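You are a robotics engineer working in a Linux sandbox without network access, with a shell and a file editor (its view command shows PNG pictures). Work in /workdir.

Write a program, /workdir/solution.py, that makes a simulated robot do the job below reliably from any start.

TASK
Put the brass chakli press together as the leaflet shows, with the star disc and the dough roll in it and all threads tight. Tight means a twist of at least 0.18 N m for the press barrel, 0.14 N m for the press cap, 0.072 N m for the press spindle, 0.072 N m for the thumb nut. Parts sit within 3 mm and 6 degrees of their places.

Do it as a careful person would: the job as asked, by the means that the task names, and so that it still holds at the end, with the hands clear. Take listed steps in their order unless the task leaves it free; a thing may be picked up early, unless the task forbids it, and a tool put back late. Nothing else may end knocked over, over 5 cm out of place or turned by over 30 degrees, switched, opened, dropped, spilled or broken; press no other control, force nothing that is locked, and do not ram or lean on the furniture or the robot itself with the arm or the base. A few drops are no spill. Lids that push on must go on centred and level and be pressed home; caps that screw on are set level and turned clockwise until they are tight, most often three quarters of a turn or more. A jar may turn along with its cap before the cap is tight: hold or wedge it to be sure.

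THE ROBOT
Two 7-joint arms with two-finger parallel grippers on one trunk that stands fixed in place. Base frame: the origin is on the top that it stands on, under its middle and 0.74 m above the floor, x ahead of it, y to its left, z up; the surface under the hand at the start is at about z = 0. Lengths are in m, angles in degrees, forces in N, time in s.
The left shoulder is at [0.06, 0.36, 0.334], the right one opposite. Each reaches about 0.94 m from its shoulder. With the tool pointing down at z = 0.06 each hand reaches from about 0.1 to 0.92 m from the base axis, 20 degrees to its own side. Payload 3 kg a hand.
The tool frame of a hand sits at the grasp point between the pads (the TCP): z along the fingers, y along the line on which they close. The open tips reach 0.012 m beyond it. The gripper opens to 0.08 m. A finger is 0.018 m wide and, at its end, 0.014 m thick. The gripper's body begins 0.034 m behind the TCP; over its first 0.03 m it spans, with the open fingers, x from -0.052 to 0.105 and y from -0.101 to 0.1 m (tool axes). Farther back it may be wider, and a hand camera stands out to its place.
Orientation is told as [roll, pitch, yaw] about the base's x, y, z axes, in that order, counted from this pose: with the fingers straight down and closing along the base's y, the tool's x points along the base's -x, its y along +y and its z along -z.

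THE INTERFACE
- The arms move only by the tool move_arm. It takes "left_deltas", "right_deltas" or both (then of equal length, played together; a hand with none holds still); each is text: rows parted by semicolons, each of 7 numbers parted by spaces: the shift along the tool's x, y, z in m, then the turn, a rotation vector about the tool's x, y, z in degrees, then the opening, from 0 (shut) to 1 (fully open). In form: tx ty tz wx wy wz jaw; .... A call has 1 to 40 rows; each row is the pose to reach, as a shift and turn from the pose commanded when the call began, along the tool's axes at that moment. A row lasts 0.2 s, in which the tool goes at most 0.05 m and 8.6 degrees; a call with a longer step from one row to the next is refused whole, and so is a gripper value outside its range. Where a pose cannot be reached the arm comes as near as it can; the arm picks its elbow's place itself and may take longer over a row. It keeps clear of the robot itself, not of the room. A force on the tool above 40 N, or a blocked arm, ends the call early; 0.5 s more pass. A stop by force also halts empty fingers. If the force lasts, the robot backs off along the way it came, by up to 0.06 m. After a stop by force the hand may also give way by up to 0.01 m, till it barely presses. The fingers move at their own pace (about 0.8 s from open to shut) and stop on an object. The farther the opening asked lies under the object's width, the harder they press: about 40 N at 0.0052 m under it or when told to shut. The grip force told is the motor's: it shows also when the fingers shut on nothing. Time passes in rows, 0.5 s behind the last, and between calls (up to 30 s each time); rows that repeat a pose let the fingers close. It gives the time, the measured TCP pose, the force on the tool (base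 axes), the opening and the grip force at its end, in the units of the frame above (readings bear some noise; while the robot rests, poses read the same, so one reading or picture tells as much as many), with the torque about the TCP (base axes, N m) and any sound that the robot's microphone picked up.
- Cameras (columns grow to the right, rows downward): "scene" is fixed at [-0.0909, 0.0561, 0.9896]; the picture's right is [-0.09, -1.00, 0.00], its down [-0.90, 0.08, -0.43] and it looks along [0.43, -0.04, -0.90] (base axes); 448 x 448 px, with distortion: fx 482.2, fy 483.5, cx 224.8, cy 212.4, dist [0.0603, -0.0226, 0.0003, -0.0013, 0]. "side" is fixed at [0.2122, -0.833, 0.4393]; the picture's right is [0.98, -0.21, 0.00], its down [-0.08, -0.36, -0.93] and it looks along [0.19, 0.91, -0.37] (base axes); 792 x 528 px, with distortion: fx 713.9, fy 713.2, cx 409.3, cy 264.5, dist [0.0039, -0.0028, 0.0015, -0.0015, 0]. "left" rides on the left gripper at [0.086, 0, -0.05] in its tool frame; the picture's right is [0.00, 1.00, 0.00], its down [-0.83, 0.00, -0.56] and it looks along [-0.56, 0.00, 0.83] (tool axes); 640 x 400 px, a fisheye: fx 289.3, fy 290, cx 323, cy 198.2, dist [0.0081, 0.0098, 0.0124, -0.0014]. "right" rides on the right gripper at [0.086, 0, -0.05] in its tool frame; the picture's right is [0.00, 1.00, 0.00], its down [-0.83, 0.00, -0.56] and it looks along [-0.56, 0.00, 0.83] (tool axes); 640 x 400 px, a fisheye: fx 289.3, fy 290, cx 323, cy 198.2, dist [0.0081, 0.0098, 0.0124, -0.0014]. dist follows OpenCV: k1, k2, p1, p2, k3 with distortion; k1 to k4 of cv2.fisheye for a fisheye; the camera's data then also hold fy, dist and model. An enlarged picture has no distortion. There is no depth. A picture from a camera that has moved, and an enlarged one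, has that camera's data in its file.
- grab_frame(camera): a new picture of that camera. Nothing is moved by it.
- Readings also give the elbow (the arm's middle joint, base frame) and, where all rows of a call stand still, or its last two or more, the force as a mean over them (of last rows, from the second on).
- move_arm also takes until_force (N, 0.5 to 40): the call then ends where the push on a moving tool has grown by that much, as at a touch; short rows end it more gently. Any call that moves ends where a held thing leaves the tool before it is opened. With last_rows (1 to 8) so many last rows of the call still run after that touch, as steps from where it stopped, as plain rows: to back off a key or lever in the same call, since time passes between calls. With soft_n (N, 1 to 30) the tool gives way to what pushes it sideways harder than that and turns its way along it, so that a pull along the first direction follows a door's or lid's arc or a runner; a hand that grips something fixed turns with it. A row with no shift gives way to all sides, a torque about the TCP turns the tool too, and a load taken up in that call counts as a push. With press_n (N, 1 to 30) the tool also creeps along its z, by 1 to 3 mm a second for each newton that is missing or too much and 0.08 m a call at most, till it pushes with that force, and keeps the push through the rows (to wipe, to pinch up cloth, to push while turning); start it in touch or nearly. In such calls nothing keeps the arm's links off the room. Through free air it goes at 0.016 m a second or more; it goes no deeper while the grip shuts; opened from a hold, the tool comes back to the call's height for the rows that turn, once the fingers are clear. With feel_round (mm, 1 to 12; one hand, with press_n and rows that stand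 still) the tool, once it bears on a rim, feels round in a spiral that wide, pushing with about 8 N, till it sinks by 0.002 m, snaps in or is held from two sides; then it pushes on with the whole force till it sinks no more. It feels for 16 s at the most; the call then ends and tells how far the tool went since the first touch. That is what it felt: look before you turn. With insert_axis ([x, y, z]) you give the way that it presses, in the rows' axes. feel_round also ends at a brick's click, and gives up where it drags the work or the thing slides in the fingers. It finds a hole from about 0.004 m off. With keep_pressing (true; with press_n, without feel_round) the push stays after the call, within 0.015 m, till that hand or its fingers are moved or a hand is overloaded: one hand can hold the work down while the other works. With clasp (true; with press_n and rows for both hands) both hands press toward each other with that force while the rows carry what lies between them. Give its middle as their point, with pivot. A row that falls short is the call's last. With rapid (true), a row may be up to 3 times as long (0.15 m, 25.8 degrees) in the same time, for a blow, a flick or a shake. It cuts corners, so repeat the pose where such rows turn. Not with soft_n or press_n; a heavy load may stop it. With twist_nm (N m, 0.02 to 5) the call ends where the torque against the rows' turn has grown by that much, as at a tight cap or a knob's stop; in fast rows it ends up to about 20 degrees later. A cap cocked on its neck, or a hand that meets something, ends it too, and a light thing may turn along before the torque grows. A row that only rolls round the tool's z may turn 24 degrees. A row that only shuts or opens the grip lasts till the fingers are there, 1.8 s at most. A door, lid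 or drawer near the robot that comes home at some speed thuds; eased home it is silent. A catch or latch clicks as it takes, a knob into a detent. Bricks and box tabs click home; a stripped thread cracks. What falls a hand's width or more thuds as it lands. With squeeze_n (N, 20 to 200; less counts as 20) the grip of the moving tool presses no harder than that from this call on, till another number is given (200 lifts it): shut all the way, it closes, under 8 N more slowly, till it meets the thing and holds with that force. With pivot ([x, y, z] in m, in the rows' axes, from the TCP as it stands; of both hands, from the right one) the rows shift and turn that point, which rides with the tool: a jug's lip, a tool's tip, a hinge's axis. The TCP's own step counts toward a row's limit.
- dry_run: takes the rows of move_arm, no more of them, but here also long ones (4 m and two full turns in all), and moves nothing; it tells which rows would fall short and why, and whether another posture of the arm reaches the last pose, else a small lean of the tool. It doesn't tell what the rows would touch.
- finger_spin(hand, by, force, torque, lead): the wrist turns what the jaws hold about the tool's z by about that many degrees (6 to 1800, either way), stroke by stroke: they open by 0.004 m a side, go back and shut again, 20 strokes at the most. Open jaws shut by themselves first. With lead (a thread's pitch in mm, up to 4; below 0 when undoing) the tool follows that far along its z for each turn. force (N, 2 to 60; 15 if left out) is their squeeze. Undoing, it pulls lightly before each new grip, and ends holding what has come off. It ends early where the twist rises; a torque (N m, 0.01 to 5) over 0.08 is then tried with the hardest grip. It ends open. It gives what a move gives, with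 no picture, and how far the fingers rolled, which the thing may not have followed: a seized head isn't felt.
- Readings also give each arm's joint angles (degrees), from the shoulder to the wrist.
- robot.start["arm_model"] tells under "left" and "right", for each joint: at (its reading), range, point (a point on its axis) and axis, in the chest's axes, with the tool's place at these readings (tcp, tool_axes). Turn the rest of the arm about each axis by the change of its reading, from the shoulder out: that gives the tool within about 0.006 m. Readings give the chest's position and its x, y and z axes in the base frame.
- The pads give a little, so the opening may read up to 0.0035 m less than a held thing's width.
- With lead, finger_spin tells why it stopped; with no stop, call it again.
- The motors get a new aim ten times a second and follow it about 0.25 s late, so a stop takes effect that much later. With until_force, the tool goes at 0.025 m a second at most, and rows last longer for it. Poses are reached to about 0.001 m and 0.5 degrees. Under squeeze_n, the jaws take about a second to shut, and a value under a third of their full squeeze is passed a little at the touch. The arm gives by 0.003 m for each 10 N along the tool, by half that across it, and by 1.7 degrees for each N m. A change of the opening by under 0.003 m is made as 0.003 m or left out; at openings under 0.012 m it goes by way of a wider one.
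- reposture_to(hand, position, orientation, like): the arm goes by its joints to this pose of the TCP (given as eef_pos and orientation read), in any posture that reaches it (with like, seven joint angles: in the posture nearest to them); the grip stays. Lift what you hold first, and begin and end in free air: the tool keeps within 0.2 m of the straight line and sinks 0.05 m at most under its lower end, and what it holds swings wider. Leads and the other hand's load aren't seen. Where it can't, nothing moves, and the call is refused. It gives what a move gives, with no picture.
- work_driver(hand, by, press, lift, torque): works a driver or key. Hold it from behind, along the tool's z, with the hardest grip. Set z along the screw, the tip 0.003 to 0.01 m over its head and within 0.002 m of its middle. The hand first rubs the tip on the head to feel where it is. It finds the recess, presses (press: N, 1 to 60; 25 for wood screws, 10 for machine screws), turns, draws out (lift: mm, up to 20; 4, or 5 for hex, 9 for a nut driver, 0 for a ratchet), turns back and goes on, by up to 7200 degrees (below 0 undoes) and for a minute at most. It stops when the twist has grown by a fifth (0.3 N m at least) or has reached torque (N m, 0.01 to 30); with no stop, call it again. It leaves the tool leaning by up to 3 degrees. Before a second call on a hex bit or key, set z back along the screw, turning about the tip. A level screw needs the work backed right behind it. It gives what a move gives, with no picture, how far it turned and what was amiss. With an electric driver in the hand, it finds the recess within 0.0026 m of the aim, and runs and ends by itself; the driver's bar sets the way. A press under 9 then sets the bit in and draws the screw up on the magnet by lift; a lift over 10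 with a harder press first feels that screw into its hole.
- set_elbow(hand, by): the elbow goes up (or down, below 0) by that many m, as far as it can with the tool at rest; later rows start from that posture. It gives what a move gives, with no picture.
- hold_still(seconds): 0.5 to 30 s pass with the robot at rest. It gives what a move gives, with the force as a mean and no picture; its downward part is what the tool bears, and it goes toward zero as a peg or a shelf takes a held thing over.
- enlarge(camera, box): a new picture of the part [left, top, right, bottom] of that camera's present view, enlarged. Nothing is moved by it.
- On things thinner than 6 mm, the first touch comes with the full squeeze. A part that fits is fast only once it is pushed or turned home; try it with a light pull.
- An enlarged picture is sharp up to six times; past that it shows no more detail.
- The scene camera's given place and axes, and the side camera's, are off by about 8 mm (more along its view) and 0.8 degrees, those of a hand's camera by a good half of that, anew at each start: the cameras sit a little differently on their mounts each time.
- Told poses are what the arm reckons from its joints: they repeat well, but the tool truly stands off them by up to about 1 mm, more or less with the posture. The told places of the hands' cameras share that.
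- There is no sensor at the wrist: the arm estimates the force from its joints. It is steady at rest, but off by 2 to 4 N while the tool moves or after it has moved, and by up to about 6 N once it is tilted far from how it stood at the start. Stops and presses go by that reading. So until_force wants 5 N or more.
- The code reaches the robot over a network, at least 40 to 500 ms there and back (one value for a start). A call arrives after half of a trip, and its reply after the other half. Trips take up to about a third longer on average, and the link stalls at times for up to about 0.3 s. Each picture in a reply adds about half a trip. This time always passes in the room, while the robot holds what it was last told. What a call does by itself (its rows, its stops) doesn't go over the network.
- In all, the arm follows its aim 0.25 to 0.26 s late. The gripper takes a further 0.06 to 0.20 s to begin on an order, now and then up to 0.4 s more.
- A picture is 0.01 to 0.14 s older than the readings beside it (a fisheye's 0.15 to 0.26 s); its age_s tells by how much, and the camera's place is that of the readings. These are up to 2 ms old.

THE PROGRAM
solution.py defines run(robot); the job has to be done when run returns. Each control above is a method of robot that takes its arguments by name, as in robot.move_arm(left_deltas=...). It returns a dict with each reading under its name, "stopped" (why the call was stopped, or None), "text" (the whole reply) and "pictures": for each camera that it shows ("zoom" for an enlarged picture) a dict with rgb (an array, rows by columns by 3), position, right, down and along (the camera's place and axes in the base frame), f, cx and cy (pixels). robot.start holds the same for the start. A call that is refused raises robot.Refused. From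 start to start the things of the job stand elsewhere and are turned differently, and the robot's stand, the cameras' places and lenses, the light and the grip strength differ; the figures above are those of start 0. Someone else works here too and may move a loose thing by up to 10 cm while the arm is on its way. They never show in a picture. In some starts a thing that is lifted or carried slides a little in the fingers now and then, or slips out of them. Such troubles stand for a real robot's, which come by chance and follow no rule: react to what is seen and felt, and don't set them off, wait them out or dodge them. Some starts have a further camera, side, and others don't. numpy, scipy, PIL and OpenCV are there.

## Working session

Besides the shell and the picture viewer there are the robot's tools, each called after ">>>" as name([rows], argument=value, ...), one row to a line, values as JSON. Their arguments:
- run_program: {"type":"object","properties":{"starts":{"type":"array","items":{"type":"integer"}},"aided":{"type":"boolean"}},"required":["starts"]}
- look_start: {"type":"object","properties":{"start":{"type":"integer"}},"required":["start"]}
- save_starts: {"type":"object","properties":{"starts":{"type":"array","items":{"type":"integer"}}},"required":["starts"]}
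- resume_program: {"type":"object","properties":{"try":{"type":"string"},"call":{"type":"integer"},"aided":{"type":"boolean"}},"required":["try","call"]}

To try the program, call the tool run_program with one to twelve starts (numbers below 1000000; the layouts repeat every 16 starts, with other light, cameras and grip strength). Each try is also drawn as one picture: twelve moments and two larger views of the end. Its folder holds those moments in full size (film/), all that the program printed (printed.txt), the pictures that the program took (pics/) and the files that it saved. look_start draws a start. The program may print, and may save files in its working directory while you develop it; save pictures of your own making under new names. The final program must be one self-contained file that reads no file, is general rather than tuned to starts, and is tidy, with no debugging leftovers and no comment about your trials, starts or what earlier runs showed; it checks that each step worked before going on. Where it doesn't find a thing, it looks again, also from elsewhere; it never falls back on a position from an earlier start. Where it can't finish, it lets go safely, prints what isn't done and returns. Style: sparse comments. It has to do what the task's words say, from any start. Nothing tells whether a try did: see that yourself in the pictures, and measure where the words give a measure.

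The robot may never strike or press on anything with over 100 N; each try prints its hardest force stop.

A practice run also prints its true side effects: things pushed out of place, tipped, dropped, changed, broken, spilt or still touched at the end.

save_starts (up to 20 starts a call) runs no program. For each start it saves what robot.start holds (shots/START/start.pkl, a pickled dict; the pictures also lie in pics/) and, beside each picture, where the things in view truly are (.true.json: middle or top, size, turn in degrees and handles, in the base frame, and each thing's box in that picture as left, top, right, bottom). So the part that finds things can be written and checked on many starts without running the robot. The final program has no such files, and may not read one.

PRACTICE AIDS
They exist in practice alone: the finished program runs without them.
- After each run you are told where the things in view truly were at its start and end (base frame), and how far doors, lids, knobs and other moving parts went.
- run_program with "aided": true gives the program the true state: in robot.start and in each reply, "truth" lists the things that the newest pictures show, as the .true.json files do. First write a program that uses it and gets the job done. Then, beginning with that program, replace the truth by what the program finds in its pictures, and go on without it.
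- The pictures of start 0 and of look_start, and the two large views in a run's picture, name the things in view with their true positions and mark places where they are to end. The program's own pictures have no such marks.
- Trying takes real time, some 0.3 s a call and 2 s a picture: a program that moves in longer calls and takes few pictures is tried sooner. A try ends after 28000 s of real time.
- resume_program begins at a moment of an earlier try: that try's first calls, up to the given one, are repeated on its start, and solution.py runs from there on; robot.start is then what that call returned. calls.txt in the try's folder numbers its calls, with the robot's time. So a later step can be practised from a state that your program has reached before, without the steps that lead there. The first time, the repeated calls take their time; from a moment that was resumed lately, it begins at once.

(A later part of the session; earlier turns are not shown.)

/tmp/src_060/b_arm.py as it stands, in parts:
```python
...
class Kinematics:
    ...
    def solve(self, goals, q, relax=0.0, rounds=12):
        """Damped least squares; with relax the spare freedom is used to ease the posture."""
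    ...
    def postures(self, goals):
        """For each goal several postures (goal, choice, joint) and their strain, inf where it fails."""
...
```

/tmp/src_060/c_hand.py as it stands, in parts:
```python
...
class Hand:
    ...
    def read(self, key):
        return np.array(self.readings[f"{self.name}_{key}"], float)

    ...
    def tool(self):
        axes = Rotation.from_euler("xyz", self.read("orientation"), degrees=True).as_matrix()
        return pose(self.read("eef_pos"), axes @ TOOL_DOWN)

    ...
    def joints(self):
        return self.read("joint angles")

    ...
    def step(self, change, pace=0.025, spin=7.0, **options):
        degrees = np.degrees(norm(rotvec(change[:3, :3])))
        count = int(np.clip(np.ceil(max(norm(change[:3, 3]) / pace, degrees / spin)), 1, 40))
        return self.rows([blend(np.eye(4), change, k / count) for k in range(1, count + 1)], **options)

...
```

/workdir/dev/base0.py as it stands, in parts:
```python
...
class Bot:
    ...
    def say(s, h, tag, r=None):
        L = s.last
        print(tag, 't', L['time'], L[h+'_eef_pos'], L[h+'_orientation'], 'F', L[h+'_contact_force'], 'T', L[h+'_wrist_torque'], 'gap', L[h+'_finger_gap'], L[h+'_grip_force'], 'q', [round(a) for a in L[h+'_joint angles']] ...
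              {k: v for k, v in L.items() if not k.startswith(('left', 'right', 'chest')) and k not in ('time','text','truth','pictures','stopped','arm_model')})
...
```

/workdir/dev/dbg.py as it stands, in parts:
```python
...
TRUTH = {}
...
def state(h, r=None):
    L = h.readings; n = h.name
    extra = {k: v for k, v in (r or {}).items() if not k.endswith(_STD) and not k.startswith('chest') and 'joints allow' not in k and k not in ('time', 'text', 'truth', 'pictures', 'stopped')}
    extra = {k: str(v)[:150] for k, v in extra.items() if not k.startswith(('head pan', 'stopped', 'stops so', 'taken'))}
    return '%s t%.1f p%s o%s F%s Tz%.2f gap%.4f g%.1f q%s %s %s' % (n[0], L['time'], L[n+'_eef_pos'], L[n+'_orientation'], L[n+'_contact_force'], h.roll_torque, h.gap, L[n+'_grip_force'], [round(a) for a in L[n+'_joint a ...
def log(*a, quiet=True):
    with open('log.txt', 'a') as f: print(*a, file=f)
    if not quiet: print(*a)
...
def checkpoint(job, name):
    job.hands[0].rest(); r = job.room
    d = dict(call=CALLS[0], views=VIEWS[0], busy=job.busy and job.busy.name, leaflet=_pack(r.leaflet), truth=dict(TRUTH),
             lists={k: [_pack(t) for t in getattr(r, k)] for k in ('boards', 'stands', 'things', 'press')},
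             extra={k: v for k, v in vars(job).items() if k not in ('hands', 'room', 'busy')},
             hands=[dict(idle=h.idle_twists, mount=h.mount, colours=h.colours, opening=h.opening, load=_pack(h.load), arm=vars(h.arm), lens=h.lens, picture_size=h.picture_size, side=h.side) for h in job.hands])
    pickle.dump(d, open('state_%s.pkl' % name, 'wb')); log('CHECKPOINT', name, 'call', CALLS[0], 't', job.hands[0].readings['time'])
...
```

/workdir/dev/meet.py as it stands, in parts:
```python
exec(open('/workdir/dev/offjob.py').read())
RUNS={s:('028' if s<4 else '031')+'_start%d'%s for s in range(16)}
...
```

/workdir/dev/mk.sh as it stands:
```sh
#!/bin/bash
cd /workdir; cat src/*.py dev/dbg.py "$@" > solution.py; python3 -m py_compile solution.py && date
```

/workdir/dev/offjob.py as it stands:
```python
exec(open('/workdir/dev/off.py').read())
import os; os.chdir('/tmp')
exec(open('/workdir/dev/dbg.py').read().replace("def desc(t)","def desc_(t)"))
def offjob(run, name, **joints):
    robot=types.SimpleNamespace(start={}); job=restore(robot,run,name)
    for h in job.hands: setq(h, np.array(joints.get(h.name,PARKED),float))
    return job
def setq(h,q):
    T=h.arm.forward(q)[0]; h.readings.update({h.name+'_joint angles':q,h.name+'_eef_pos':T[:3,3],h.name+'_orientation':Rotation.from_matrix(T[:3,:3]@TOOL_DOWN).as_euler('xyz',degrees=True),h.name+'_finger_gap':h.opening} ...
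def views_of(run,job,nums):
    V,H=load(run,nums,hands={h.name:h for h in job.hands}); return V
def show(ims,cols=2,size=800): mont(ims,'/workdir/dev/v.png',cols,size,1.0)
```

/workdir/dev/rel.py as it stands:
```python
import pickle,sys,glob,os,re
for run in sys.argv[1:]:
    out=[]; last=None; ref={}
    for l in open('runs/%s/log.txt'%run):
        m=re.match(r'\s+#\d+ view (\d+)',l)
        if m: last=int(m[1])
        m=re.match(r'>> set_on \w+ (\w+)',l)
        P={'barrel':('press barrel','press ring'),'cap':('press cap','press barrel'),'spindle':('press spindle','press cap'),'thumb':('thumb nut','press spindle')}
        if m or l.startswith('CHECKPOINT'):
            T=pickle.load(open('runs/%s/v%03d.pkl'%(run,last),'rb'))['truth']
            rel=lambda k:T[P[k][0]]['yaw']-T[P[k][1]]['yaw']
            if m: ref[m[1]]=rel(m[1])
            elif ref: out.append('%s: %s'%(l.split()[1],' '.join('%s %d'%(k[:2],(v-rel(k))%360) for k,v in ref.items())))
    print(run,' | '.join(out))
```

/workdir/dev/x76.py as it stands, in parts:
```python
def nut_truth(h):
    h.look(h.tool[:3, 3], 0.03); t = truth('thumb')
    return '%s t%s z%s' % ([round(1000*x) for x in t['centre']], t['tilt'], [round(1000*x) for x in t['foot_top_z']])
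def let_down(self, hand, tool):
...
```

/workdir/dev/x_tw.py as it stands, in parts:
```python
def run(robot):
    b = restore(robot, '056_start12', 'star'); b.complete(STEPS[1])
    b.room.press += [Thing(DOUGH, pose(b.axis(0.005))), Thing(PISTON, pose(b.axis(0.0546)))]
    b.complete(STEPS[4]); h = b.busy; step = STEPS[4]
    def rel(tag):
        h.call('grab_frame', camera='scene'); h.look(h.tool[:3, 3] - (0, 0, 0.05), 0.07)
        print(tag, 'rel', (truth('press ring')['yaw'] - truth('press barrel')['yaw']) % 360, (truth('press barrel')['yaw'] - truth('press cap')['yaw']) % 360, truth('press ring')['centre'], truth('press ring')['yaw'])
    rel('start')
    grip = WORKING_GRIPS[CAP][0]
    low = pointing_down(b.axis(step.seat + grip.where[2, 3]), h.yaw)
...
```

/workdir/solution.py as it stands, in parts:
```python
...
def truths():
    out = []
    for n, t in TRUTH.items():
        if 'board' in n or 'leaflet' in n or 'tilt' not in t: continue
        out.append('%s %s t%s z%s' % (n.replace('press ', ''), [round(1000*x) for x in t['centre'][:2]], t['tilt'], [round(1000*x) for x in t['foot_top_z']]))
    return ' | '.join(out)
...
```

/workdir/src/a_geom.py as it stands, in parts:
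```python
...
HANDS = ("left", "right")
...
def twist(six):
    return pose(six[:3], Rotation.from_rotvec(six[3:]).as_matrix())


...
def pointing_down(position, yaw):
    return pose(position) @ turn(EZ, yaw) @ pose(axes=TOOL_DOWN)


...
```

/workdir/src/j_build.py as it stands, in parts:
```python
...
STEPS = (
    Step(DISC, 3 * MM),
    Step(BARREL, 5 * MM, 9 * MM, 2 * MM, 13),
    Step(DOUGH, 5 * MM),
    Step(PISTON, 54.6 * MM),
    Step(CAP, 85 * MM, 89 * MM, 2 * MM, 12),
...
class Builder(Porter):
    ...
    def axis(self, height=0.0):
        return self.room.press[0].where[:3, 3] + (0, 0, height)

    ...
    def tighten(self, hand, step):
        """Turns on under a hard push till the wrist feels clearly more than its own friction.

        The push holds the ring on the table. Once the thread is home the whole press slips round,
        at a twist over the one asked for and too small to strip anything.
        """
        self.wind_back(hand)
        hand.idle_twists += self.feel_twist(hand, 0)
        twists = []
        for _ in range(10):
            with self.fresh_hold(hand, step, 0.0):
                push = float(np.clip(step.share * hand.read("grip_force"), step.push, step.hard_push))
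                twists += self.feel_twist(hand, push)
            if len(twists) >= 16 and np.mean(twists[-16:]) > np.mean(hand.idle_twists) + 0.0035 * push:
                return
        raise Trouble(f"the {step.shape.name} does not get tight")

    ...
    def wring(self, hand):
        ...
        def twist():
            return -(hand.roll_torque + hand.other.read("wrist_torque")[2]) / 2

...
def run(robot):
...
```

```bash
cd /workdir && cat > dev/full.py <<'EOF'
def truths():
    out = []
    for n, t in TRUTH.items():
        if 'board' in n or 'leaflet' in n or 'tilt' not in t: continue
        out.append('%s %s t%s z%s' % (n.replace('press ', ''), [round(1000*x) for x in t['centre'][:2]], t['tilt'], [round(1000*x) for x in t['foot_top_z']]))
    return ' | '.join(out)
_complete, _know, _recover, _lock, _still = Builder.complete, Builder.get_to_know, Builder.recover, Builder.lock, Builder.stands_still
def complete(self, step):
    _complete(self, step); checkpoint(self, step.shape.name.split()[0]); log('TRUTH', truths())
def get_to_know(self):
    _know(self); checkpoint(self, 'known'); log('TRUTH', truths())
def recover(self, step):
    log('TRUTH', truths()); return _recover(self, step)
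def lock(self):
    _lock(self); checkpoint(self, 'lock'); log('TRUTH', truths())
Builder.complete, Builder.get_to_know, Builder.recover, Builder.lock = complete, get_to_know, recover, lock
_wring = Builder.wring
def wring(self, h):
    roll, felt = h.roll, []
    def logged(*a):
        if not felt: felt.append(-(h.roll_torque + h.other.read('wrist_torque')[2]) / 2)
        r = roll(*a); felt.append(-(h.roll_torque + h.other.read('wrist_torque')[2]) / 2); return r
    h.roll = logged
    try: _wring(self, h)
    finally:
        del h.roll; log('TWIST wring G%.0f idle %.2f:' % (h.read('grip_force'), felt[0]), ' '.join('%.2f' % (x - felt[0]) for x in felt[1:]))
Builder.wring = wring
EOF
cat > /tmp/mock.py <<'EOF'
exec(open('/workdir/dev/offjob.py').read())
exec(open('/workdir/dev/full.py').read())
job=offjob('056_start12','cap'); h=job.busy
N=[0]
class Mock:
    class Refused(Exception): pass
    def reply(self,**k): return dict(job.hands[0].readings, text='', truth=[], **k)
    def hold_still(self,seconds): return self.reply()
    def enlarge(self,camera,box): return {'text':'','stopped':None,'pictures':{'zoom':dict(rgb=np.zeros((800,800,3),np.uint8),f=900.,cx=400.,cy=400.)}}
    def reposture_to(self,hand,position,orientation,like):
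        H=job.hands[HANDS.index(hand)]; setq(H,np.array(like)); return self.reply()
    def move_arm(self,**a):
        for H in job.hands:
            if H.name+'_deltas' in a:
                v=[float(x) for x in a[H.name+'_deltas'].split(';')[-1].split()]
                T=H.tool@twist(np.r_[v[:3],np.radians(v[3:6])]); q,ok=H.arm.solve(T[None],H.joints[None],rounds=40); assert ok[0]
                setq(H,q[0]); H.readings[H.name+'_finger_gap']=max(v[6]*0.08,0.057)
                if abs(v[5]-3)<1e-3: N[0]+=1; H.readings[H.name+'_wrist_torque']=[0,0,0.2*N[0]]
        return dict(self.reply(),stopped=None)
R=job.hands[0].readings
for H in job.hands:
    H.robot=Mock()
    R.update({H.name+'_'+k:v for k,v in dict(contact_force=[0,0,0],wrist_torque=[0,0,0],grip_force=30).items()})
R.update(time=0.0,stopped=None)
q,c=job.room.postures(h,[[pointing_down(job.axis(0.18),y)] for y in range(0,360,30)]); setq(h,q[c.argmin(),0])
open('log.txt','w')
K=[0]; _s=Builder.stands_still
def ss(self,v): _s(self,v); K[0]+=1; return K[0]>1
Builder.stands_still=ss
print(job.persist(job.lock))
print(open('log.txt').read()[-5000:])
B=Builder
class Fake:
    def __init__(s,r): pass
    get_to_know=lock=finish=lambda s:None
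    complete=lambda s,step:None
    def persist(s,act): act(); return getattr(act,'args',[None])[0] is not STEPS[6]
Builder=Fake; run(None)
EOF
python3 /tmp/mock.py | cut -c1-170; python3 -m pyflakes <(cat src/*.py) 2>&1 | head
```

```text
True
 0.     -0.    -41.157] F[0, 0, 0] Tz-0.40 gap0.0570 g30.0 q[29, -24, 27, 154, 14, 48, 4]  
   #513 move_arm 2 rows to 0 0 0 0 0 3 0  -> l t0.0 p[0.2775 0.0398 0.25  ] o[  0.     -0.    -44.157] F[0, 0, 0] Tz-0.60 gap0.0570 g30.0 q[30, -24, 27, 154, 14, 48, 1]  
   #514 move_arm 2 rows to 0 0 0 0 0 3 0  -> l t0.0 p[0.2775 0.0398 0.25  ] o[  0.     -0.    -47.157] F[0, 0, 0] Tz-0.80 gap0.0570 g30.0 q[30, -24, 26, 154, 14, 48, -2] 
   #515 move_arm 2 rows to 0 0 0 0 0 3 0  -> l t0.0 p[0.2775 0.0398 0.25  ] o[  0.     -0.    -50.157] F[0, 0, 0] Tz-1.00 gap0.0570 g30.0 q[31, -23, 26, 154, 13, 48, -5] 
   #516 move_arm 2 rows to 0 0 0 0 0 3 0  -> l t0.0 p[0.2775 0.0398 0.25  ] o[  0.     -0.    -53.157] F[0, 0, 0] Tz-1.20 gap0.0570 g30.0 q[31, -23, 25, 154, 13, 48, -7] 
   #517 move_arm 2 rows to 0 0 0 0 0 3 0  -> l t0.0 p[0.2775 0.0398 0.25  ] o[  0.     -0.    -56.157] F[0, 0, 0] Tz-1.40 gap0.0570 g30.0 q[32, -23, 25, 154, 13, 48, -10]
<< wring 0.1s 
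TWIST wring G30 idle -0.00: 0.10 0.20 0.30 0.40 0.50 0.60 0.70
   #518 move_arm 1 rows to 0 0 0 0 0 0 1  -> r t0.0 p[0.2775 0.0398 0.165 ] o[  0.     -84.2894 140.    ] F[0, 0, 0] Tz0.00 gap0.0800 g30.0 q[9, 27, 27, 134, 68, 81, -155
   #519 reposture_to   -> r t0.0 p[ 0.3385 -0.0114  0.173 ] o[  0.     -84.2894 140.    ] F[0, 0, 0] Tz0.00 gap0.0800 g30.0 q[4, 27, 22, 129, 60, 87, -153]  
   #520 reposture_to   -> r t0.0 p[ 0.2611 -0.2868  0.6722] o[-0.0047 -0.0035 65.0276] F[0, 0, 0] Tz0.00 gap0.0800 g30.0 q[20, -45, 0, 105, 0, 120, -45]  
>> stand_down left 
   #521 move_arm 10 rows to -0 0 0.14 0 0 0 0  -> l t0.0 p[0.2775 0.0398 0.11  ] o[  0.     -0.    -56.157] F[0, 0, 0] Tz-1.40 gap0.0570 g30.0 q[25, 1, 30, 159, -2, 20, 1
   #522 move_arm 3 rows to 0 -0 0.012 0 0 0 0 {'until_force': 8.0} -> l t0.0 p[0.2775 0.0398 0.098 ] o[  0.     -0.    -56.157] F[0, 0, 0] Tz-1.40 gap0.0570 g30.0 q[25, 4
   #523 move_arm 3 rows to 0 -0 0.006 0 0 0 0 {'until_force': 8.0} -> l t0.0 p[0.2775 0.0398 0.092 ] o[  0.     -0.    -56.157] F[0, 0, 0] Tz-1.40 gap0.0570 g30.0 q[25, 5
   #524 move_arm 2 rows to 0 -0 0.003 0 0 -0 0 {'until_force': 8.0} -> l t0.0 p[0.2775 0.0398 0.089 ] o[  0.     -0.    -56.157] F[0, 0, 0] Tz-1.40 gap0.0570 g30.0 q[25, 
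   #525 move_arm 1 rows to 0 0 0 0 0 0 1  -> l t0.0 p[0.2775 0.0398 0.089 ] o[  0.     -0.    -56.157] F[0, 0, 0] Tz-1.40 gap0.0800 g30.0 q[25, 6, 28, 158, -10, 17, 7]  
   #526 move_arm 3 rows to 0 0 -0.035 0 0 0 1  -> l t0.0 p[0.2775 0.0398 0.124 ] o[  0.     -0.    -56.157] F[0, 0, 0] Tz-1.40 gap0.0800 g30.0 q[22, -2, 34, 159, 3, 23, -
   #527 hold_still  {'seconds': 0.5} -> l t0.0 p[0.2775 0.0398 0.124 ] o[  0.     -0.    -56.157] F[0, 0, 0] Tz-1.40 gap0.0800 g30.0 q[22, -2, 34, 159, 3, 23, -2]  
   #528 view 73
>> stands_still 
      fit(stands_still) press      mid [277.5  39.8  56. ] lean 0.0 axis [0. 0. 1.] head -1.2 q 0.00
<< stands_still 0.1s 
   #529 move_arm 6 rows to 0 -0 0.026 0 0 0 1 {'until_force': 8.0} -> l t0.0 p[0.2775 0.0398 0.098 ] o[  0.     -0.    -56.157] F[0, 0, 0] Tz-1.40 gap0.0800 g30.0 q[21, 4
   #530 move_arm 3 rows to 0 -0 0.006 0 0 0 1 {'until_force': 8.0} -> l t0.0 p[0.2775 0.0398 0.092 ] o[  0.     -0.    -56.157] F[0, 0, 0] Tz-1.40 gap0.0800 g30.0 q[21, 6
   #531 move_arm 2 rows to 0 -0 0.003 0 0 0 1 {'until_force': 8.0} -> l t0.0 p[0.2775 0.0398 0.089 ] o[  0.     -0.    -56.157] F[0, 0, 0] Tz-1.40 gap0.0800 g30.0 q[21, 6
   #532 move_arm 1 rows to 0 0 0 0 0 0 0  -> l t0.0 p[0.2775 0.0398 0.089 ] o[  0.     -0.    -56.157] F[0, 0, 0] Tz-1.40 gap0.0570 g30.0 q[21, 6, 32, 158, -12, 17, 8]  
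   #533 move_arm 1 rows to 0 0 0 0 0 0 1  -> l t0.0 p[0.2775 0.0398 0.089 ] o[  0.     -0.    -56.157] F[0, 0, 0] Tz-1.40 gap0.0800 g30.0 q[21, 6, 32, 158, -12, 17, 8]  
   #534 move_arm 3 rows to 0 0 -0.035 0 0 0 1  -> l t0.0 p[0.2775 0.0398 0.124 ] o[  0.     -0.    -56.157] F[0, 0, 0] Tz-1.40 gap0.0800 g30.0 q[18, -2, 39, 159, 3, 23, -
   #535 hold_still  {'seconds': 0.5} -> l t0.0 p[0.2775 0.0398 0.124 ] o[  0.     -0.    -56.157] F[0, 0, 0] Tz-1.40 gap0.0800 g30.0 q[18, -2, 39, 159, 3, 23, -3]  
   #536 view 74
>> stands_still 
      fit(stands_still) press      mid [277.5  39.8  56. ] lean 0.0 axis [0. 0. 1.] head -1.2 q 0.00
<< stands_still 0.1s 
<< stand_down 0.4s 
<< lock 1.2s 
   #537 hold_still  {'seconds': 0.5} -> l t0.0 p[0.2775 0.0398 0.124 ] o[  0.     -0.    -56.157] F[0, 0, 0] Tz-1.40 gap0.0800 g30.0 q[18, -2, 39, 159, 3, 23, -3]  
CHECKPOINT lock call 537 t 0.0
TRUTH ring [278, 39] t0 z[0, 14] | star disc [277, 40] t0 z[3, 5] | dough roll [277, 39] t0 z[5, 55] | piston [278, 39] t0 z[55, 88] | crank [401, -197] t0 z[8, 51] | bar
<< persist 1.2s 

Not done: fitting the crank, fitting the thumb nut.
python3.13: No module named pyflakes
```

```bash
cd /workdir && dev/mk.sh dev/full.py
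```

```text
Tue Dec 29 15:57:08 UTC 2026
```

>>> run_program(starts=[112,113,114,115,118,119,120,121,122,125,126,127], aided=true)

```text
start 112: the program ran to its end; ended at 1465 s after 749 calls; force stops 1, the hardest at 43 N; side effects: none; picture: runs/061_start112/film.png
truly, at the start (base frame, m): press ring middle [0.235, 0.03, 0.007], turned -90.0 degrees; star disc middle [0.315, 0.245, 0.023], turned -90.0 degrees; dough roll middle [0.247, 0.306, 0.033], turned 145.0 degrees; press piston middle [0.161, 0.252, 0.025], turned -11.0 degrees; press crank middle [0.167, -0.167, 0.03], turned -45.0 degrees; press barrel middle [0.331, -0.097, 0.033], turned -56.0 degrees; press cap middle [0.335, -0.295, 0.019], turned -16.0 degrees; press spindle middle [0.286, -0.245, 0.059], turned 74.0 degrees; thumb nut middle [0.269, -0.284, 0.017], turned 121.0 degrees; chakli press leaflet middle [0.521, 0.031, 0.133], turned -89.0 degrees; sieve disc middle [0.315, 0.175, 0.023], turned -90.0 degrees; white crank board middle [0.251, -0.168, 0.022], turned -106.0 degrees; white disc board middle [0.255, 0.245, 0.011], turned -90.0 degrees; ribbon disc middle [0.315, 0.315, 0.023], turned -90.0 degrees; spice tin leaflet middle [0.529, -0.89, 0.343], turned -90.0 degrees
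truly, at the end (base frame, m): press ring middle [0.242, 0.03, 0.007], turned 4.0 degrees; star disc middle [0.242, 0.03, 0.004], turned -112.0 degrees; dough roll middle [0.242, 0.029, 0.03], turned -81.0 degrees; press piston middle [0.242, 0.03, 0.071], turned 128.0 degrees; press crank middle [0.267, 0.044, 0.191], turned 30.0 degrees; press barrel middle [0.242, 0.03, 0.05], turned -63.0 degrees; press cap middle [0.242, 0.03, 0.099], turned 131.0 degrees; press spindle middle [0.242, 0.03, 0.139], turned -56.0 degrees; thumb nut middle [0.242, 0.03, 0.191], turned -160.0 degrees
Setback: the dough roll slipped in the hand.
Setback: the left hand was stopped: stopped in row 6 (left hand): the force on the tool passed its limit at 43 N (the readings are from after the stop); the commanded pose is now the measured one.
The press is together and its threads are tight.

start 113: the program ran to its end; ended at 1254 s after 791 calls; force stops 0; side effects: none; picture: runs/061_start113/film.png
truly, at the start (base frame, m): press ring middle [0.285, 0.13, 0.007], turned -90.0 degrees; star disc middle [0.365, 0.345, 0.023], turned -90.0 degrees; dough roll middle [0.249, 0.357, 0.033], turned -167.0 degrees; press piston middle [0.29, 0.432, 0.025], turned 76.0 degrees; press crank middle [0.227, -0.101, 0.03], turned 18.0 degrees; press barrel middle [0.338, -0.219, 0.03], turned -123.0 degrees; press cap middle [0.238, 0.006, 0.022], turned -133.0 degrees; press spindle middle [0.36, -0.15, 0.059], turned 90.0 degrees; thumb nut middle [0.282, -0.212, 0.009], turned 71.0 degrees; ribbon disc middle [0.365, 0.415, 0.023], turned -90.0 degrees; chakli press leaflet middle [0.552, 0.065, 0.133], turned -88.0 degrees; checked cloth middle [0.521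, 0.595, 0.018], its own corners [[0.556, 0.496, 0.001], [0.459, 0.538, 0.001], [0.415, 0.545, 0.002], [0.58, 0.735, 0.004]], 29% lying open; sieve disc middle [0.365, 0.275, 0.023], turned -90.0 degrees; white disc board middle [0.305, 0.345, 0.011], turned -90.0 degrees; white crank board middle [0.305, -0.085, 0.022], turned -90.0 degrees
truly, at the end (base frame, m): press ring middle [0.292, 0.13, 0.007], turned 48.0 degrees; star disc middle [0.29, 0.13, 0.004], turned -69.0 degrees; dough roll middle [0.291, 0.131, 0.03], turned -14.0 degrees; press piston middle [0.292, 0.13, 0.071], turned -73.0 degrees; press crank middle [0.264, 0.139, 0.191], turned 161.0 degrees; press barrel middle [0.292, 0.13, 0.05], turned -153.0 degrees; press cap middle [0.292, 0.13, 0.099], turned -73.0 degrees; press spindle middle [0.292, 0.13, 0.139], turned -16.0 degrees; thumb nut middle [0.292, 0.13, 0.191], turned 154.0 degrees
Setback: the dough roll slipped in the hand.
The press is together and its threads are tight.

start 114: the program ran to its end; ended at 1426 s after 792 calls; force stops 0; side effects: none; picture: runs/061_start114/film.png
truly, at the start (base frame, m): press ring middle [0.285, 0.03, 0.007], turned -90.0 degrees; star disc middle [0.366, 0.252, 0.023], turned -90.0 degrees; dough roll middle [0.301, 0.283, 0.033], turned -23.0 degrees; press piston middle [0.305, 0.367, 0.025], turned -179.0 degrees; press crank middle [0.176, -0.249, 0.026], turned -56.0 degrees; press barrel middle [0.45, -0.104, 0.025], turned 1.0 degrees; press cap middle [0.276, -0.076, 0.022], turned 167.0 degrees; press spindle middle [0.36, -0.25, 0.059], turned 90.0 degrees; thumb nut middle [0.403, -0.23, 0.017], turned 77.0 degrees; chakli press leaflet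 middle [0.574, -0.004, 0.133], turned -90.0 degrees; sieve disc middle [0.365, 0.182, 0.023], turned -90.0 degrees; ribbon disc middle [0.366, 0.322, 0.023], turned -90.0 degrees; white disc board middle [0.306, 0.253, 0.011], turned -90.0 degrees; white crank board middle [0.305, -0.185, 0.022], turned -90.0 degrees; checked cloth middle [0.521, 0.495, 0.018], its own corners [[0.556, 0.396, 0.001], [0.459, 0.438, 0.001], [0.415, 0.445, 0.002], [0.58, 0.636, 0.004]], 29% lying open
truly, at the end (base frame, m): press ring middle [0.287, 0.028, 0.007], turned 23.0 degrees; star disc middle [0.288, 0.028, 0.004], turned -100.0 degrees; dough roll middle [0.287, 0.028, 0.03], turned 140.0 degrees; press piston middle [0.287, 0.029, 0.071], turned -28.0 degrees; press crank middle [0.311, 0.012, 0.191], turned -34.0 degrees; press barrel middle [0.287, 0.028, 0.05], turned 34.0 degrees; press cap middle [0.287, 0.028, 0.099], turned -142.0 degrees; press spindle middle [0.287, 0.028, 0.139], turned -30.0 degrees; thumb nut middle [0.287, 0.028, 0.191], turned -177.0 degrees
Setback: the hand met something on its way to the barrel.
The press is together and its threads are tight.

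start 115: the program ran to its end; ended at 1249 s after 785 calls; force stops 1, the hardest at 40 N; side effects: none; picture: runs/061_start115/film.png
truly, at the start (base frame, m): press ring middle [0.285, 0.03, 0.007], turned -90.0 degrees; star disc middle [0.365, 0.254, 0.023], turned -90.0 degrees; dough roll middle [0.232, 0.316, 0.033], turned -101.0 degrees; press piston middle [0.304, 0.284, 0.025], turned -5.0 degrees; press crank middle [0.252, -0.252, 0.03], turned -11.0 degrees; press barrel middle [0.353, -0.091, 0.033], turned 124.0 degrees; press cap middle [0.211, -0.161, 0.022], turned 145.0 degrees; press spindle middle [0.366, -0.251, 0.059], turned 87.0 degrees; thumb nut middle [0.241, -0.314, 0.011], turned -4.0 degrees; chakli press leaflet middle [0.563, 0.098, 0.133], turned -95.0 degrees; sieve disc middle [0.365, 0.184, 0.023], turned -90.0 degrees; white crank board middle [0.315, -0.183, 0.022], turned -93.0 degrees; ribbon disc middle [0.366, 0.324, 0.023], turned -90.0 degrees; white disc board middle [0.305, 0.254, 0.011], turned -90.0 degrees; checked cloth middle [0.521, 0.495, 0.018], its own corners [[0.556, 0.396, 0.001], [0.459, 0.438, 0.001], [0.415, 0.445, 0.002], [0.58, 0.636, 0.004]], 29% lying open
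truly, at the end (base frame, m): press ring middle [0.285, 0.028, 0.007], turned -88.0 degrees; star disc middle [0.285, 0.028, 0.004], turned 142.0 degrees; dough roll middle [0.285, 0.027, 0.03], turned -85.0 degrees; press piston middle [0.285, 0.027, 0.071], turned 48.0 degrees; press crank middle [0.265, 0.007, 0.191], turned -134.0 degrees; press barrel middle [0.285, 0.028, 0.05], turned -168.0 degrees; press cap middle [0.285, 0.028, 0.099], turned 130.0 degrees; press spindle middle [0.285, 0.028, 0.139], turned -130.0 degrees; thumb nut middle [0.285, 0.028, 0.191], turned 132.0 degrees
Setback: the dough roll slipped in the hand.
The press is together and its threads are tight.

start 118: the program ran to its end; ended at 1341 s after 812 calls; force stops 0; side effects: none; picture: runs/061_start118/film.png
truly, at the start (base frame, m): press ring middle [0.235, 0.08, 0.007], turned -90.0 degrees; star disc middle [0.315, 0.295, 0.023], turned -90.0 degrees; dough roll middle [0.205, 0.24, 0.033], turned -90.0 degrees; press piston middle [0.212, 0.301, 0.025], turned -80.0 degrees; press crank middle [0.35, -0.079, 0.03], turned 52.0 degrees; press barrel middle [0.266, -0.211, 0.033], turned -79.0 degrees; press cap middle [0.212, -0.074, 0.022], turned -84.0 degrees; press spindle middle [0.327, -0.171, 0.059], turned 95.0 degrees; thumb nut middle [0.136, -0.126, 0.009], turned -40.0 degrees; chakli press leaflet middle [0.504, 0.048, 0.133], turned -91.0 degrees; sieve disc middle [0.315, 0.225, 0.023], turned -90.0 degrees; ribbon disc middle [0.315, 0.365, 0.023], turned -90.0 degrees; white crank board middle [0.266, -0.111, 0.022], turned -85.0 degrees; white disc board middle [0.255, 0.295, 0.011], turned -90.0 degrees; checked cloth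 middle [0.471, 0.545, 0.018], its own corners [[0.506, 0.446, 0.001], [0.409, 0.488, 0.001], [0.365, 0.495, 0.002], [0.53, 0.685, 0.004]], 29% lying open
truly, at the end (base frame, m): press ring middle [0.24, 0.084, 0.007], turned 16.0 degrees; star disc middle [0.239, 0.085, 0.004], turned -52.0 degrees; dough roll middle [0.239, 0.082, 0.03], turned 79.0 degrees; press piston middle [0.239, 0.083, 0.071], turned 60.0 degrees; press crank middle [0.229, 0.111, 0.191], turned 112.0 degrees; press barrel middle [0.24, 0.084, 0.05], turned 129.0 degrees; press cap middle [0.24, 0.084, 0.099], turned -53.0 degrees; press spindle middle [0.24, 0.084, 0.139], turned -65.0 degrees; thumb nut middle [0.24, 0.084, 0.191], turned 63.0 degrees
Setback: the barrel slipped out of the hand.
Setback: the dough roll slipped in the hand.
The press is together and its threads are tight.

start 119: the program ran to its end; ended at 1535 s after 876 calls; force stops 0; side effects: none; picture: runs/061_start119/film.png
truly, at the start (base frame, m): press ring middle [0.285, 0.03, 0.007], turned -90.0 degrees; star disc middle [0.365, 0.245, 0.023], turned -90.0 degrees; dough roll middle [0.148, 0.254, 0.02], turned 109.0 degrees; press piston middle [0.268, 0.253, 0.025], turned 32.0 degrees; press crank middle [0.27, -0.251, 0.03], turned 30.0 degrees; press barrel middle [0.411, -0.296, 0.033], turned -97.0 degrees; press cap middle [0.226, -0.112, 0.022], turned 58.0 degrees; press spindle middle [0.36, -0.25, 0.059], turned 90.0 degrees; thumb nut middle [0.203, -0.27, 0.017], turned -170.0 degrees; chakli press leaflet middle [0.551, -0.017, 0.133], turned -87.0 degrees; white crank board middle [0.305, -0.185, 0.022], turned -90.0 degrees; sieve disc middle [0.365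, 0.175, 0.023], turned -90.0 degrees; ribbon disc middle [0.365, 0.315, 0.023], turned -90.0 degrees
truly, at the end (base frame, m): press ring middle [0.285, 0.027, 0.007], turned 34.0 degrees; star disc middle [0.286, 0.026, 0.004], turned -91.0 degrees; dough roll middle [0.286, 0.028, 0.03], turned -26.0 degrees; press piston middle [0.285, 0.028, 0.071], turned -146.0 degrees; press crank middle [0.305, 0.006, 0.191], turned -47.0 degrees; press barrel middle [0.285, 0.027, 0.05], turned -66.0 degrees; press cap middle [0.285, 0.027, 0.099], turned 146.0 degrees; press spindle middle [0.285, 0.027, 0.139], turned -43.0 degrees; thumb nut middle [0.285, 0.027, 0.191], turned -105.0 degrees
Setback: the dough roll slipped in the hand.
Setback: the dough roll slipped in the hand.
The press is together and its threads are tight.

start 120: the program ran to its end; ended at 1356 s after 805 calls; force stops 0; side effects: none; picture: runs/061_start120/film.png
truly, at the start (base frame, m): press ring middle [0.235, -0.02, 0.007], turned -90.0 degrees; star disc middle [0.315, 0.195, 0.023], turned -90.0 degrees; dough roll middle [0.205, 0.14, 0.033], turned -90.0 degrees; press piston middle [0.244, 0.294, 0.025], turned 51.0 degrees; press crank middle [0.402, -0.187, 0.01], turned -82.0 degrees; press barrel middle [0.233, -0.128, 0.033], turned 107.0 degrees; press cap middle [0.141, -0.216, 0.021], turned -121.0 degrees; press spindle middle [0.31, -0.3, 0.059], turned 90.0 degrees; thumb nut middle [0.332, -0.344, 0.017], turned -171.0 degrees; chakli press leaflet middle [0.518, 0.032, 0.133], turned -91.0 degrees; sieve disc middle [0.315, 0.125, 0.023], turned -90.0 degrees; white crank board middle [0.255, -0.235, 0.022], turned -90.0 degrees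; white disc board middle [0.255, 0.195, 0.011], turned -90.0 degrees; ribbon disc middle [0.315, 0.265, 0.023], turned -90.0 degrees
truly, at the end (base frame, m): press ring middle [0.235, -0.02, 0.007], turned 18.0 degrees; star disc middle [0.234, -0.019, 0.004], turned -54.0 degrees; dough roll middle [0.235, -0.02, 0.03], turned 67.0 degrees; press piston middle [0.235, -0.02, 0.071], turned -170.0 degrees; press crank middle [0.253, -0.042, 0.191], turned -52.0 degrees; press barrel middle [0.235, -0.02, 0.05], turned -86.0 degrees; press cap middle [0.235, -0.02, 0.099], turned -66.0 degrees; press spindle middle [0.235, -0.02, 0.139], turned -50.0 degrees; thumb nut middle [0.235, -0.02, 0.191], turned -112.0 degrees
Setback: the dough roll is not where it was.
The press is together and its threads are tight.

start 121: the program ran to its end; ended at 1423 s after 882 calls; force stops 0; side effects: none; picture: runs/061_start121/film.png
truly, at the start (base frame, m): press ring middle [0.285, 0.03, 0.007], turned -90.0 degrees; star disc middle [0.365, 0.245, 0.023], turned -90.0 degrees; dough roll middle [0.212, 0.251, 0.033], turned 168.0 degrees; press piston middle [0.284, 0.273, 0.025], turned -36.0 degrees; press crank middle [0.306, -0.337, 0.01], turned -173.0 degrees; press barrel middle [0.4, -0.101, 0.033], turned -60.0 degrees; press cap middle [0.232, -0.165, 0.022], turned -161.0 degrees; press spindle middle [0.36, -0.25, 0.059], turned 90.0 degrees; thumb nut middle [0.436, -0.17, 0.011], turned 97.0 degrees; chakli press leaflet middle [0.569, 0.067, 0.133], turned -91.0 degrees; sieve disc middle [0.365, 0.175, 0.023], turned -90.0 degrees; ribbon disc middle [0.365, 0.315, 0.023], turned -90.0 degrees; white crank board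 middle [0.305, -0.185, 0.022], turned -90.0 degrees; white disc board middle [0.305, 0.245, 0.011], turned -90.0 degrees
truly, at the end (base frame, m): press ring middle [0.285, 0.034, 0.007], turned 106.0 degrees; star disc middle [0.285, 0.034, 0.004], turned 13.0 degrees; dough roll middle [0.283, 0.033, 0.03], turned 45.0 degrees; press piston middle [0.285, 0.034, 0.071], turned -148.0 degrees; press crank middle [0.31, 0.048, 0.191], turned 29.0 degrees; press barrel middle [0.285, 0.034, 0.05], turned 21.0 degrees; press cap middle [0.285, 0.034, 0.099], turned 10.0 degrees; press spindle middle [0.285, 0.034, 0.139], turned 31.0 degrees; thumb nut middle [0.285, 0.034, 0.191], turned 151.0 degrees
Setback: the star disc slipped out of the hand.
Setback: the dough roll slipped in the hand.
Setback: the cap slipped out of the hand.
Setback: the thumb nut is not where it was.
The press is together and its threads are tight.

start 122: the program ran to its end; ended at 1568 s after 814 calls; force stops 0; side effects: none; picture: runs/061_start122/film.png
truly, at the start (base frame, m): press ring middle [0.285, -0.02, 0.007], turned -90.0 degrees; star disc middle [0.365, 0.195, 0.023], turned -90.0 degrees; dough roll middle [0.128, 0.213, 0.02], turned -105.0 degrees; press piston middle [0.282, 0.327, 0.021], turned 81.0 degrees; press crank middle [0.215, -0.272, 0.03], turned -19.0 degrees; press barrel middle [0.401, -0.203, 0.033], turned 16.0 degrees; press cap middle [0.198, -0.155, 0.022], turned 20.0 degrees; press spindle middle [0.36, -0.3, 0.059], turned 90.0 degrees; thumb nut middle [0.331, -0.153, 0.017], turned 64.0 degrees; chakli press leaflet middle [0.581, -0.002, 0.133], turned -90.0 degrees; sieve disc middle [0.365, 0.125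, 0.023], turned -90.0 degrees; ribbon disc middle [0.365, 0.265, 0.023], turned -90.0 degrees; white crank board middle [0.305, -0.235, 0.022], turned -90.0 degrees; checked cloth middle [0.521, 0.445, 0.018], its own corners [[0.556, 0.346, 0.001], [0.459, 0.388, 0.001], [0.415, 0.395, 0.002], [0.58, 0.586, 0.004]], 29% lying open; white disc board middle [0.305, 0.195, 0.011], turned -90.0 degrees
truly, at the end (base frame, m): press ring middle [0.29, -0.024, 0.007], turned -1.0 degrees; star disc middle [0.289, -0.022, 0.004], turned -128.0 degrees; dough roll middle [0.287, -0.023, 0.03], turned -40.0 degrees; press piston middle [0.289, -0.024, 0.071], turned -120.0 degrees; press crank middle [0.296, -0.052, 0.191], turned -78.0 degrees; press barrel middle [0.29, -0.024, 0.05], turned 140.0 degrees; press cap middle [0.29, -0.024, 0.099], turned 88.0 degrees; press spindle middle [0.29, -0.024, 0.139], turned -74.0 degrees; thumb nut middle [0.29, -0.024, 0.191], turned 85.0 degrees
Setback: the dough roll slipped in the hand.
The press is together and its threads are tight.

start 125: the program ran to its end; ended at 1347 s after 831 calls; force stops 2, the hardest at 40 N; side effects: none; picture: runs/061_start125/film.png
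truly, at the start (base frame, m): press ring middle [0.285, 0.03, 0.007], turned -90.0 degrees; star disc middle [0.365, 0.245, 0.023], turned -90.0 degrees; dough roll middle [0.255, 0.19, 0.033], turned -90.0 degrees; press piston middle [0.226, 0.339, 0.025], turned 167.0 degrees; press crank middle [0.331, -0.285, 0.03], turned 6.0 degrees; press barrel middle [0.377, -0.064, 0.033], turned 62.0 degrees; press cap middle [0.237, -0.122, 0.022], turned -155.0 degrees; press spindle middle [0.383, -0.239, 0.059], turned 90.0 degrees; thumb nut middle [0.316, -0.312, 0.009], turned -175.0 degrees; chakli press leaflet middle [0.567, 0.012, 0.133], turned -87.0 degrees; white crank board middle [0.328, -0.173, 0.022], turned -90.0 degrees; sieve disc middle [0.365, 0.175, 0.023], turned -90.0 degrees; ribbon disc middle [0.365, 0.315, 0.023], turned -90.0 degrees; white disc board middle [0.305, 0.245, 0.011], turned -90.0 degrees
truly, at the end (base frame, m): press ring middle [0.287, 0.029, 0.007], turned -149.0 degrees; star disc middle [0.288, 0.029, 0.004], turned 90.0 degrees; dough roll middle [0.286, 0.03, 0.03], turned -54.0 degrees; press piston middle [0.286, 0.03, 0.071], turned -170.0 degrees; press crank middle [0.268, 0.052, 0.191], turned 129.0 degrees; press barrel middle [0.287, 0.029, 0.05], turned 116.0 degrees; press cap middle [0.287, 0.029, 0.099], turned 94.0 degrees; press spindle middle [0.287, 0.029, 0.139], turned 135.0 degrees; thumb nut middle [0.287, 0.029, 0.191], turned 142.0 degrees
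Setback: the dough roll slipped in the hand.
Setback: the thumb nut is not where it was.
The press is together and its threads are tight.

start 126: the program ran to its end; ended at 1177 s after 729 calls; force stops 0; side effects: none; picture: runs/061_start126/film.png
truly, at the start (base frame, m): press ring middle [0.285, -0.07, 0.007], turned -90.0 degrees; star disc middle [0.365, 0.145, 0.023], turned -90.0 degrees; dough roll middle [0.27, 0.313, 0.025], turned -158.0 degrees; press piston middle [0.287, 0.217, 0.025], turned -64.0 degrees; press crank middle [0.256, -0.366, 0.03], turned -23.0 degrees; press barrel middle [0.373, -0.194, 0.033], turned 17.0 degrees; press cap middle [0.268, -0.187, 0.022], turned -111.0 degrees; press spindle middle [0.36, -0.349, 0.059], turned 90.0 degrees; thumb nut middle [0.409, -0.327, 0.017], turned -123.0 degrees; chakli press leaflet middle [0.558, -0.115, 0.133], turned -94.0 degrees; white crank board middle [0.305, -0.284, 0.022], turned -90.0 degrees; sieve disc middle [0.365, 0.075, 0.023], turned -90.0 degrees; ribbon disc middle [0.365, 0.215, 0.023], turned -90.0 degrees; white disc board middle [0.305, 0.145, 0.011], turned -90.0 degrees
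truly, at the end (base frame, m): press ring middle [0.281, -0.068, 0.007], turned 20.0 degrees; star disc middle [0.282, -0.069, 0.004], turned -124.0 degrees; dough roll middle [0.28, -0.07, 0.03], turned -5.0 degrees; press piston middle [0.281, -0.069, 0.071], turned 94.0 degrees; press crank middle [0.294, -0.094, 0.191], turned -63.0 degrees; press barrel middle [0.281, -0.068, 0.05], turned 136.0 degrees; press cap middle [0.281, -0.068, 0.099], turned -47.0 degrees; press spindle middle [0.281, -0.068, 0.139], turned -60.0 degrees; thumb nut middle [0.281, -0.068, 0.191], turned -34.0 degrees
The press is together and its threads are tight.

start 127: the program ran to its end; ended at 1336 s after 737 calls; force stops 0; side effects: none; picture: runs/061_start127/film.png
truly, at the start (base frame, m): press ring middle [0.285, 0.03, 0.007], turned -90.0 degrees; star disc middle [0.365, 0.245, 0.023], turned -90.0 degrees; dough roll middle [0.289, 0.276, 0.033], turned -126.0 degrees; press piston middle [0.258, 0.35, 0.025], turned 113.0 degrees; press crank middle [0.284, -0.261, 0.03], turned -104.0 degrees; press barrel middle [0.389, -0.196, 0.033], turned 29.0 degrees; press cap middle [0.212, -0.132, 0.022], turned 146.0 degrees; press spindle middle [0.36, -0.25, 0.059], turned 90.0 degrees; thumb nut middle [0.293, -0.125, 0.017], turned 106.0 degrees; chakli press leaflet middle [0.537, 0.094, 0.133], turned -91.0 degrees; sieve disc middle [0.365, 0.175, 0.023], turned -90.0 degrees; ribbon disc middle [0.365, 0.315, 0.023], turned -90.0 degrees; checked cloth middle [0.521, 0.495, 0.018], its own corners [[0.556, 0.396, 0.001], [0.459, 0.438, 0.001], [0.415, 0.445, 0.002], [0.58, 0.635, 0.004]], 29% lying open; white disc board middle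 [0.305, 0.245, 0.011], turned -90.0 degrees
truly, at the end (base frame, m): press ring middle [0.29, 0.026, 0.007], turned -39.0 degrees; star disc middle [0.291, 0.027, 0.004], turned -164.0 degrees; dough roll middle [0.291, 0.025, 0.03], turned -28.0 degrees; press piston middle [0.291, 0.026, 0.071], turned -162.0 degrees; press crank middle [0.287, -0.002, 0.191], turned -97.0 degrees; press barrel middle [0.29, 0.026, 0.05], turned 110.0 degrees; press cap middle [0.29, 0.026, 0.099], turned 175.0 degrees; press spindle middle [0.29, 0.026, 0.139], turned -94.0 degrees; thumb nut middle [0.29, 0.026, 0.191], turned -177.0 degrees
The press is together and its threads are tight.
```

```bash
cd /workdir && R=$(ls runs | grep ^061) && python3 dev/rel.py $R | sed 's/barrel: .*| lock/lock/' | cut -c1-200; for r in $R; do echo "== $r"; grep -h "TWIST wring" runs/$r/log.txt; grep -h "TWIST P" runs/$r/log.txt | awk '{printf "%s/%s/%s ", $2,$3,$4} END{print ""}'; grep -h "fit(stands_still)" runs/$r/log.txt | awk '{printf "%s ", $NF} END{print ""}'; done
```

```text
061_start112 lock: ba 16 ca 0 | spindle: ba 16 ca 0 sp 44 | crank: ba 16 ca 0 sp 44 | thumb: ba 15 ca 1 sp 44 th 70
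061_start113 lock: ba 13 ca 1 | spindle: ba 13 ca 1 sp 44 | crank: ba 13 ca 1 sp 42 | thumb: ba 13 ca 1 sp 44 th 55
061_start114 lock: ba 14 ca 0 | spindle: ba 14 ca 0 sp 44 | crank: ba 14 ca 0 sp 43 | thumb: ba 13 ca 1 sp 44 th 80
061_start115 lock: ba 10 ca 0 | spindle: ba 9 ca 0 sp 49 | crank: ba 9 ca 0 sp 49 | thumb: ba 10 ca 0 sp 49 th 70
061_start118 lock: ba 14 ca 0 | spindle: ba 14 ca 0 sp 44 | crank: ba 14 ca 0 sp 43 | thumb: ba 14 ca 0 sp 44 th 35
061_start119 lock: ba 15 ca 0 | spindle: ba 15 ca 0 sp 47 | crank: ba 15 ca 0 sp 45 | thumb: ba 15 ca 0 sp 47 th 76
061_start120 lock: ba 16 ca 0 | spindle: ba 17 ca 0 sp 46 | crank: ba 16 ca 0 sp 44 | thumb: ba 16 ca 1 sp 46 th 70
061_start121 lock: ba 13 ca 0 | spindle: ba 14 ca 0 sp 46 | crank: ba 14 ca 0 sp 45 | thumb: ba 13 ca 1 sp 46 th 42
061_start122 lock: ba 14 ca 0 | spindle: ba 15 ca 0 sp 47 | crank: ba 14 ca 1 sp 45 | thumb: ba 15 ca 0 sp 46 th 68
061_start125 lock: ba 10 ca 0 | spindle: ba 10 ca 0 sp 45 | crank: ba 10 ca 0 sp 44 | thumb: ba 10 ca 0 sp 44 th 56
061_start126 lock: ba 10 ca 359 | spindle: ba 10 ca 359 sp 44 | crank: ba 10 ca 0 sp 43 | thumb: ba 12 ca 359 sp 44 th 50
061_start127 lock: ba 15 ca 0 | spindle: ba 15 ca 0 sp 44 | crank: ba 15 ca 0 sp 41 | thumb: ba 15 ca 0 sp 41 th 18
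== 061_start112
TWIST wring G44 idle 0.29: 0.18 0.30 0.29 0.16 0.21 0.25 0.63 0.65
P0/n8/0.108 P18/n8/0.233 P18/n8/0.279 P0/n8/0.058 P15/n8/0.160 P15/n8/0.161 
0.77 0.81 0.56 0.52 0.62 0.85 0.80 0.75 0.64 
== 061_start113
TWIST wring G37 idle 0.15: 0.15 0.15 0.18 0.27 0.21 0.27 0.47 0.76
P0/n8/0.047 P18/n8/0.225 P18/n8/0.245 P0/n8/0.108 P15/n8/0.202 P15/n8/0.203 
0.80 0.86 0.57 0.59 0.64 0.78 0.73 0.82 0.52 
== 061_start114
TWIST wring G35 idle 0.07: 0.10 0.18 0.19 0.25 0.29 0.36 0.66 0.70
P0/n8/0.028 P18/n8/0.135 P18/n8/0.165 P0/n8/0.117 P15/n8/0.185 P15/n8/0.280 
0.80 0.95 0.57 0.58 0.70 0.75 0.81 0.76 0.46 
== 061_start115
TWIST wring G32 idle -0.07: 0.18 0.23 0.24 0.25 0.27 0.25 0.19 0.23 0.54 0.71
P0/n8/-0.029 P18/n8/0.090 P18/n8/0.065 P0/n8/-0.061 P14/n8/-0.068 P14/n8/0.038 P14/n3/-0.056 
0.81 0.88 0.57 0.58 0.60 0.79 0.78 0.77 0.53 
== 061_start118
TWIST wring G20 idle -0.10: 0.23 0.33 0.30 0.30 0.31 0.21 0.27 0.17 0.11 0.29 0.46 0.64 0.52
P0/n8/0.042 P18/n8/0.186 P18/n8/0.179 P0/n8/0.161 P10/n8/0.210 P10/n8/0.252 
0.76 0.90 0.57 0.53 0.63 0.77 0.81 0.79 0.41 
== 061_start119
TWIST wring G36 idle -0.00: 0.19 0.23 0.16 0.21 0.20 0.42 0.66 0.83
P0/n8/-0.109 P18/n8/0.082 P18/n8/-0.026 P0/n8/-0.088 P15/n8/0.046 P15/n8/0.056 
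0.79 0.87 0.56 0.59 0.67 0.79 0.86 0.80 0.48 
== 061_start120
TWIST wring G33 idle -0.05: 0.16 0.23 0.16 0.18 0.26 0.21 0.31 0.21 0.40 0.49 0.71
P0/n8/0.018 P18/n8/0.256 P18/n8/0.243 P0/n8/0.023 P15/n8/0.114 P15/n8/0.135 
0.79 0.96 0.59 0.62 0.67 0.81 0.83 0.74 0.45 
== 061_start121
TWIST wring G24 idle 0.17: 0.17 0.15 0.19 0.30 0.49 0.65
P0/n8/0.043 P18/n8/0.199 P18/n8/0.273 P0/n8/0.035 P11/n8/0.068 P11/n8/0.055 P11/n8/0.107 
0.93 0.54 0.56 0.73 0.85 0.77 0.78 0.49 
== 061_start122
TWIST wring G30 idle 0.10: 0.22 0.30 0.32 0.34 0.36 0.33 0.43 0.31 0.52 0.45 0.42
P0/n8/0.163 P18/n8/0.346 P18/n8/0.292 P0/n8/0.033 P14/n8/0.120 P14/n8/0.200 
0.79 0.92 0.53 0.55 0.76 0.83 0.86 0.74 0.47 
== 061_start125
TWIST wring G25 idle 0.19: 0.21 0.21 0.18 0.40 0.57 0.90
P0/n8/-0.028 P18/n8/0.172 P18/n8/0.157 P0/n8/-0.043 P11/n8/0.001 P11/n8/-0.023 P11/n8/0.020 P11/n2/0.015 P11/n8/-0.001 
0.81 0.90 0.55 0.54 0.67 0.80 0.86 0.79 0.42 
== 061_start126
TWIST wring G32 idle -0.09: 0.16 0.13 0.09 0.13 0.20 0.28 0.49 0.72
P0/n8/-0.077 P18/n8/0.073 P18/n8/0.066 P0/n8/-0.107 P14/n8/-0.024 P14/n8/0.010 
0.93 0.94 0.59 0.56 0.70 0.87 0.85 0.76 0.47 
== 061_start127
TWIST wring G44 idle 0.01: 0.12 0.10 0.15 0.18 0.21 0.22 0.50 0.58 0.75
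P0/n8/0.031 P18/n8/0.214 P18/n8/0.171 P0/n8/-0.034 P15/n8/0.058 P15/n8/0.133 
0.71 0.88 0.57 0.54 0.64 0.85 0.83 0.81 0.41 
```

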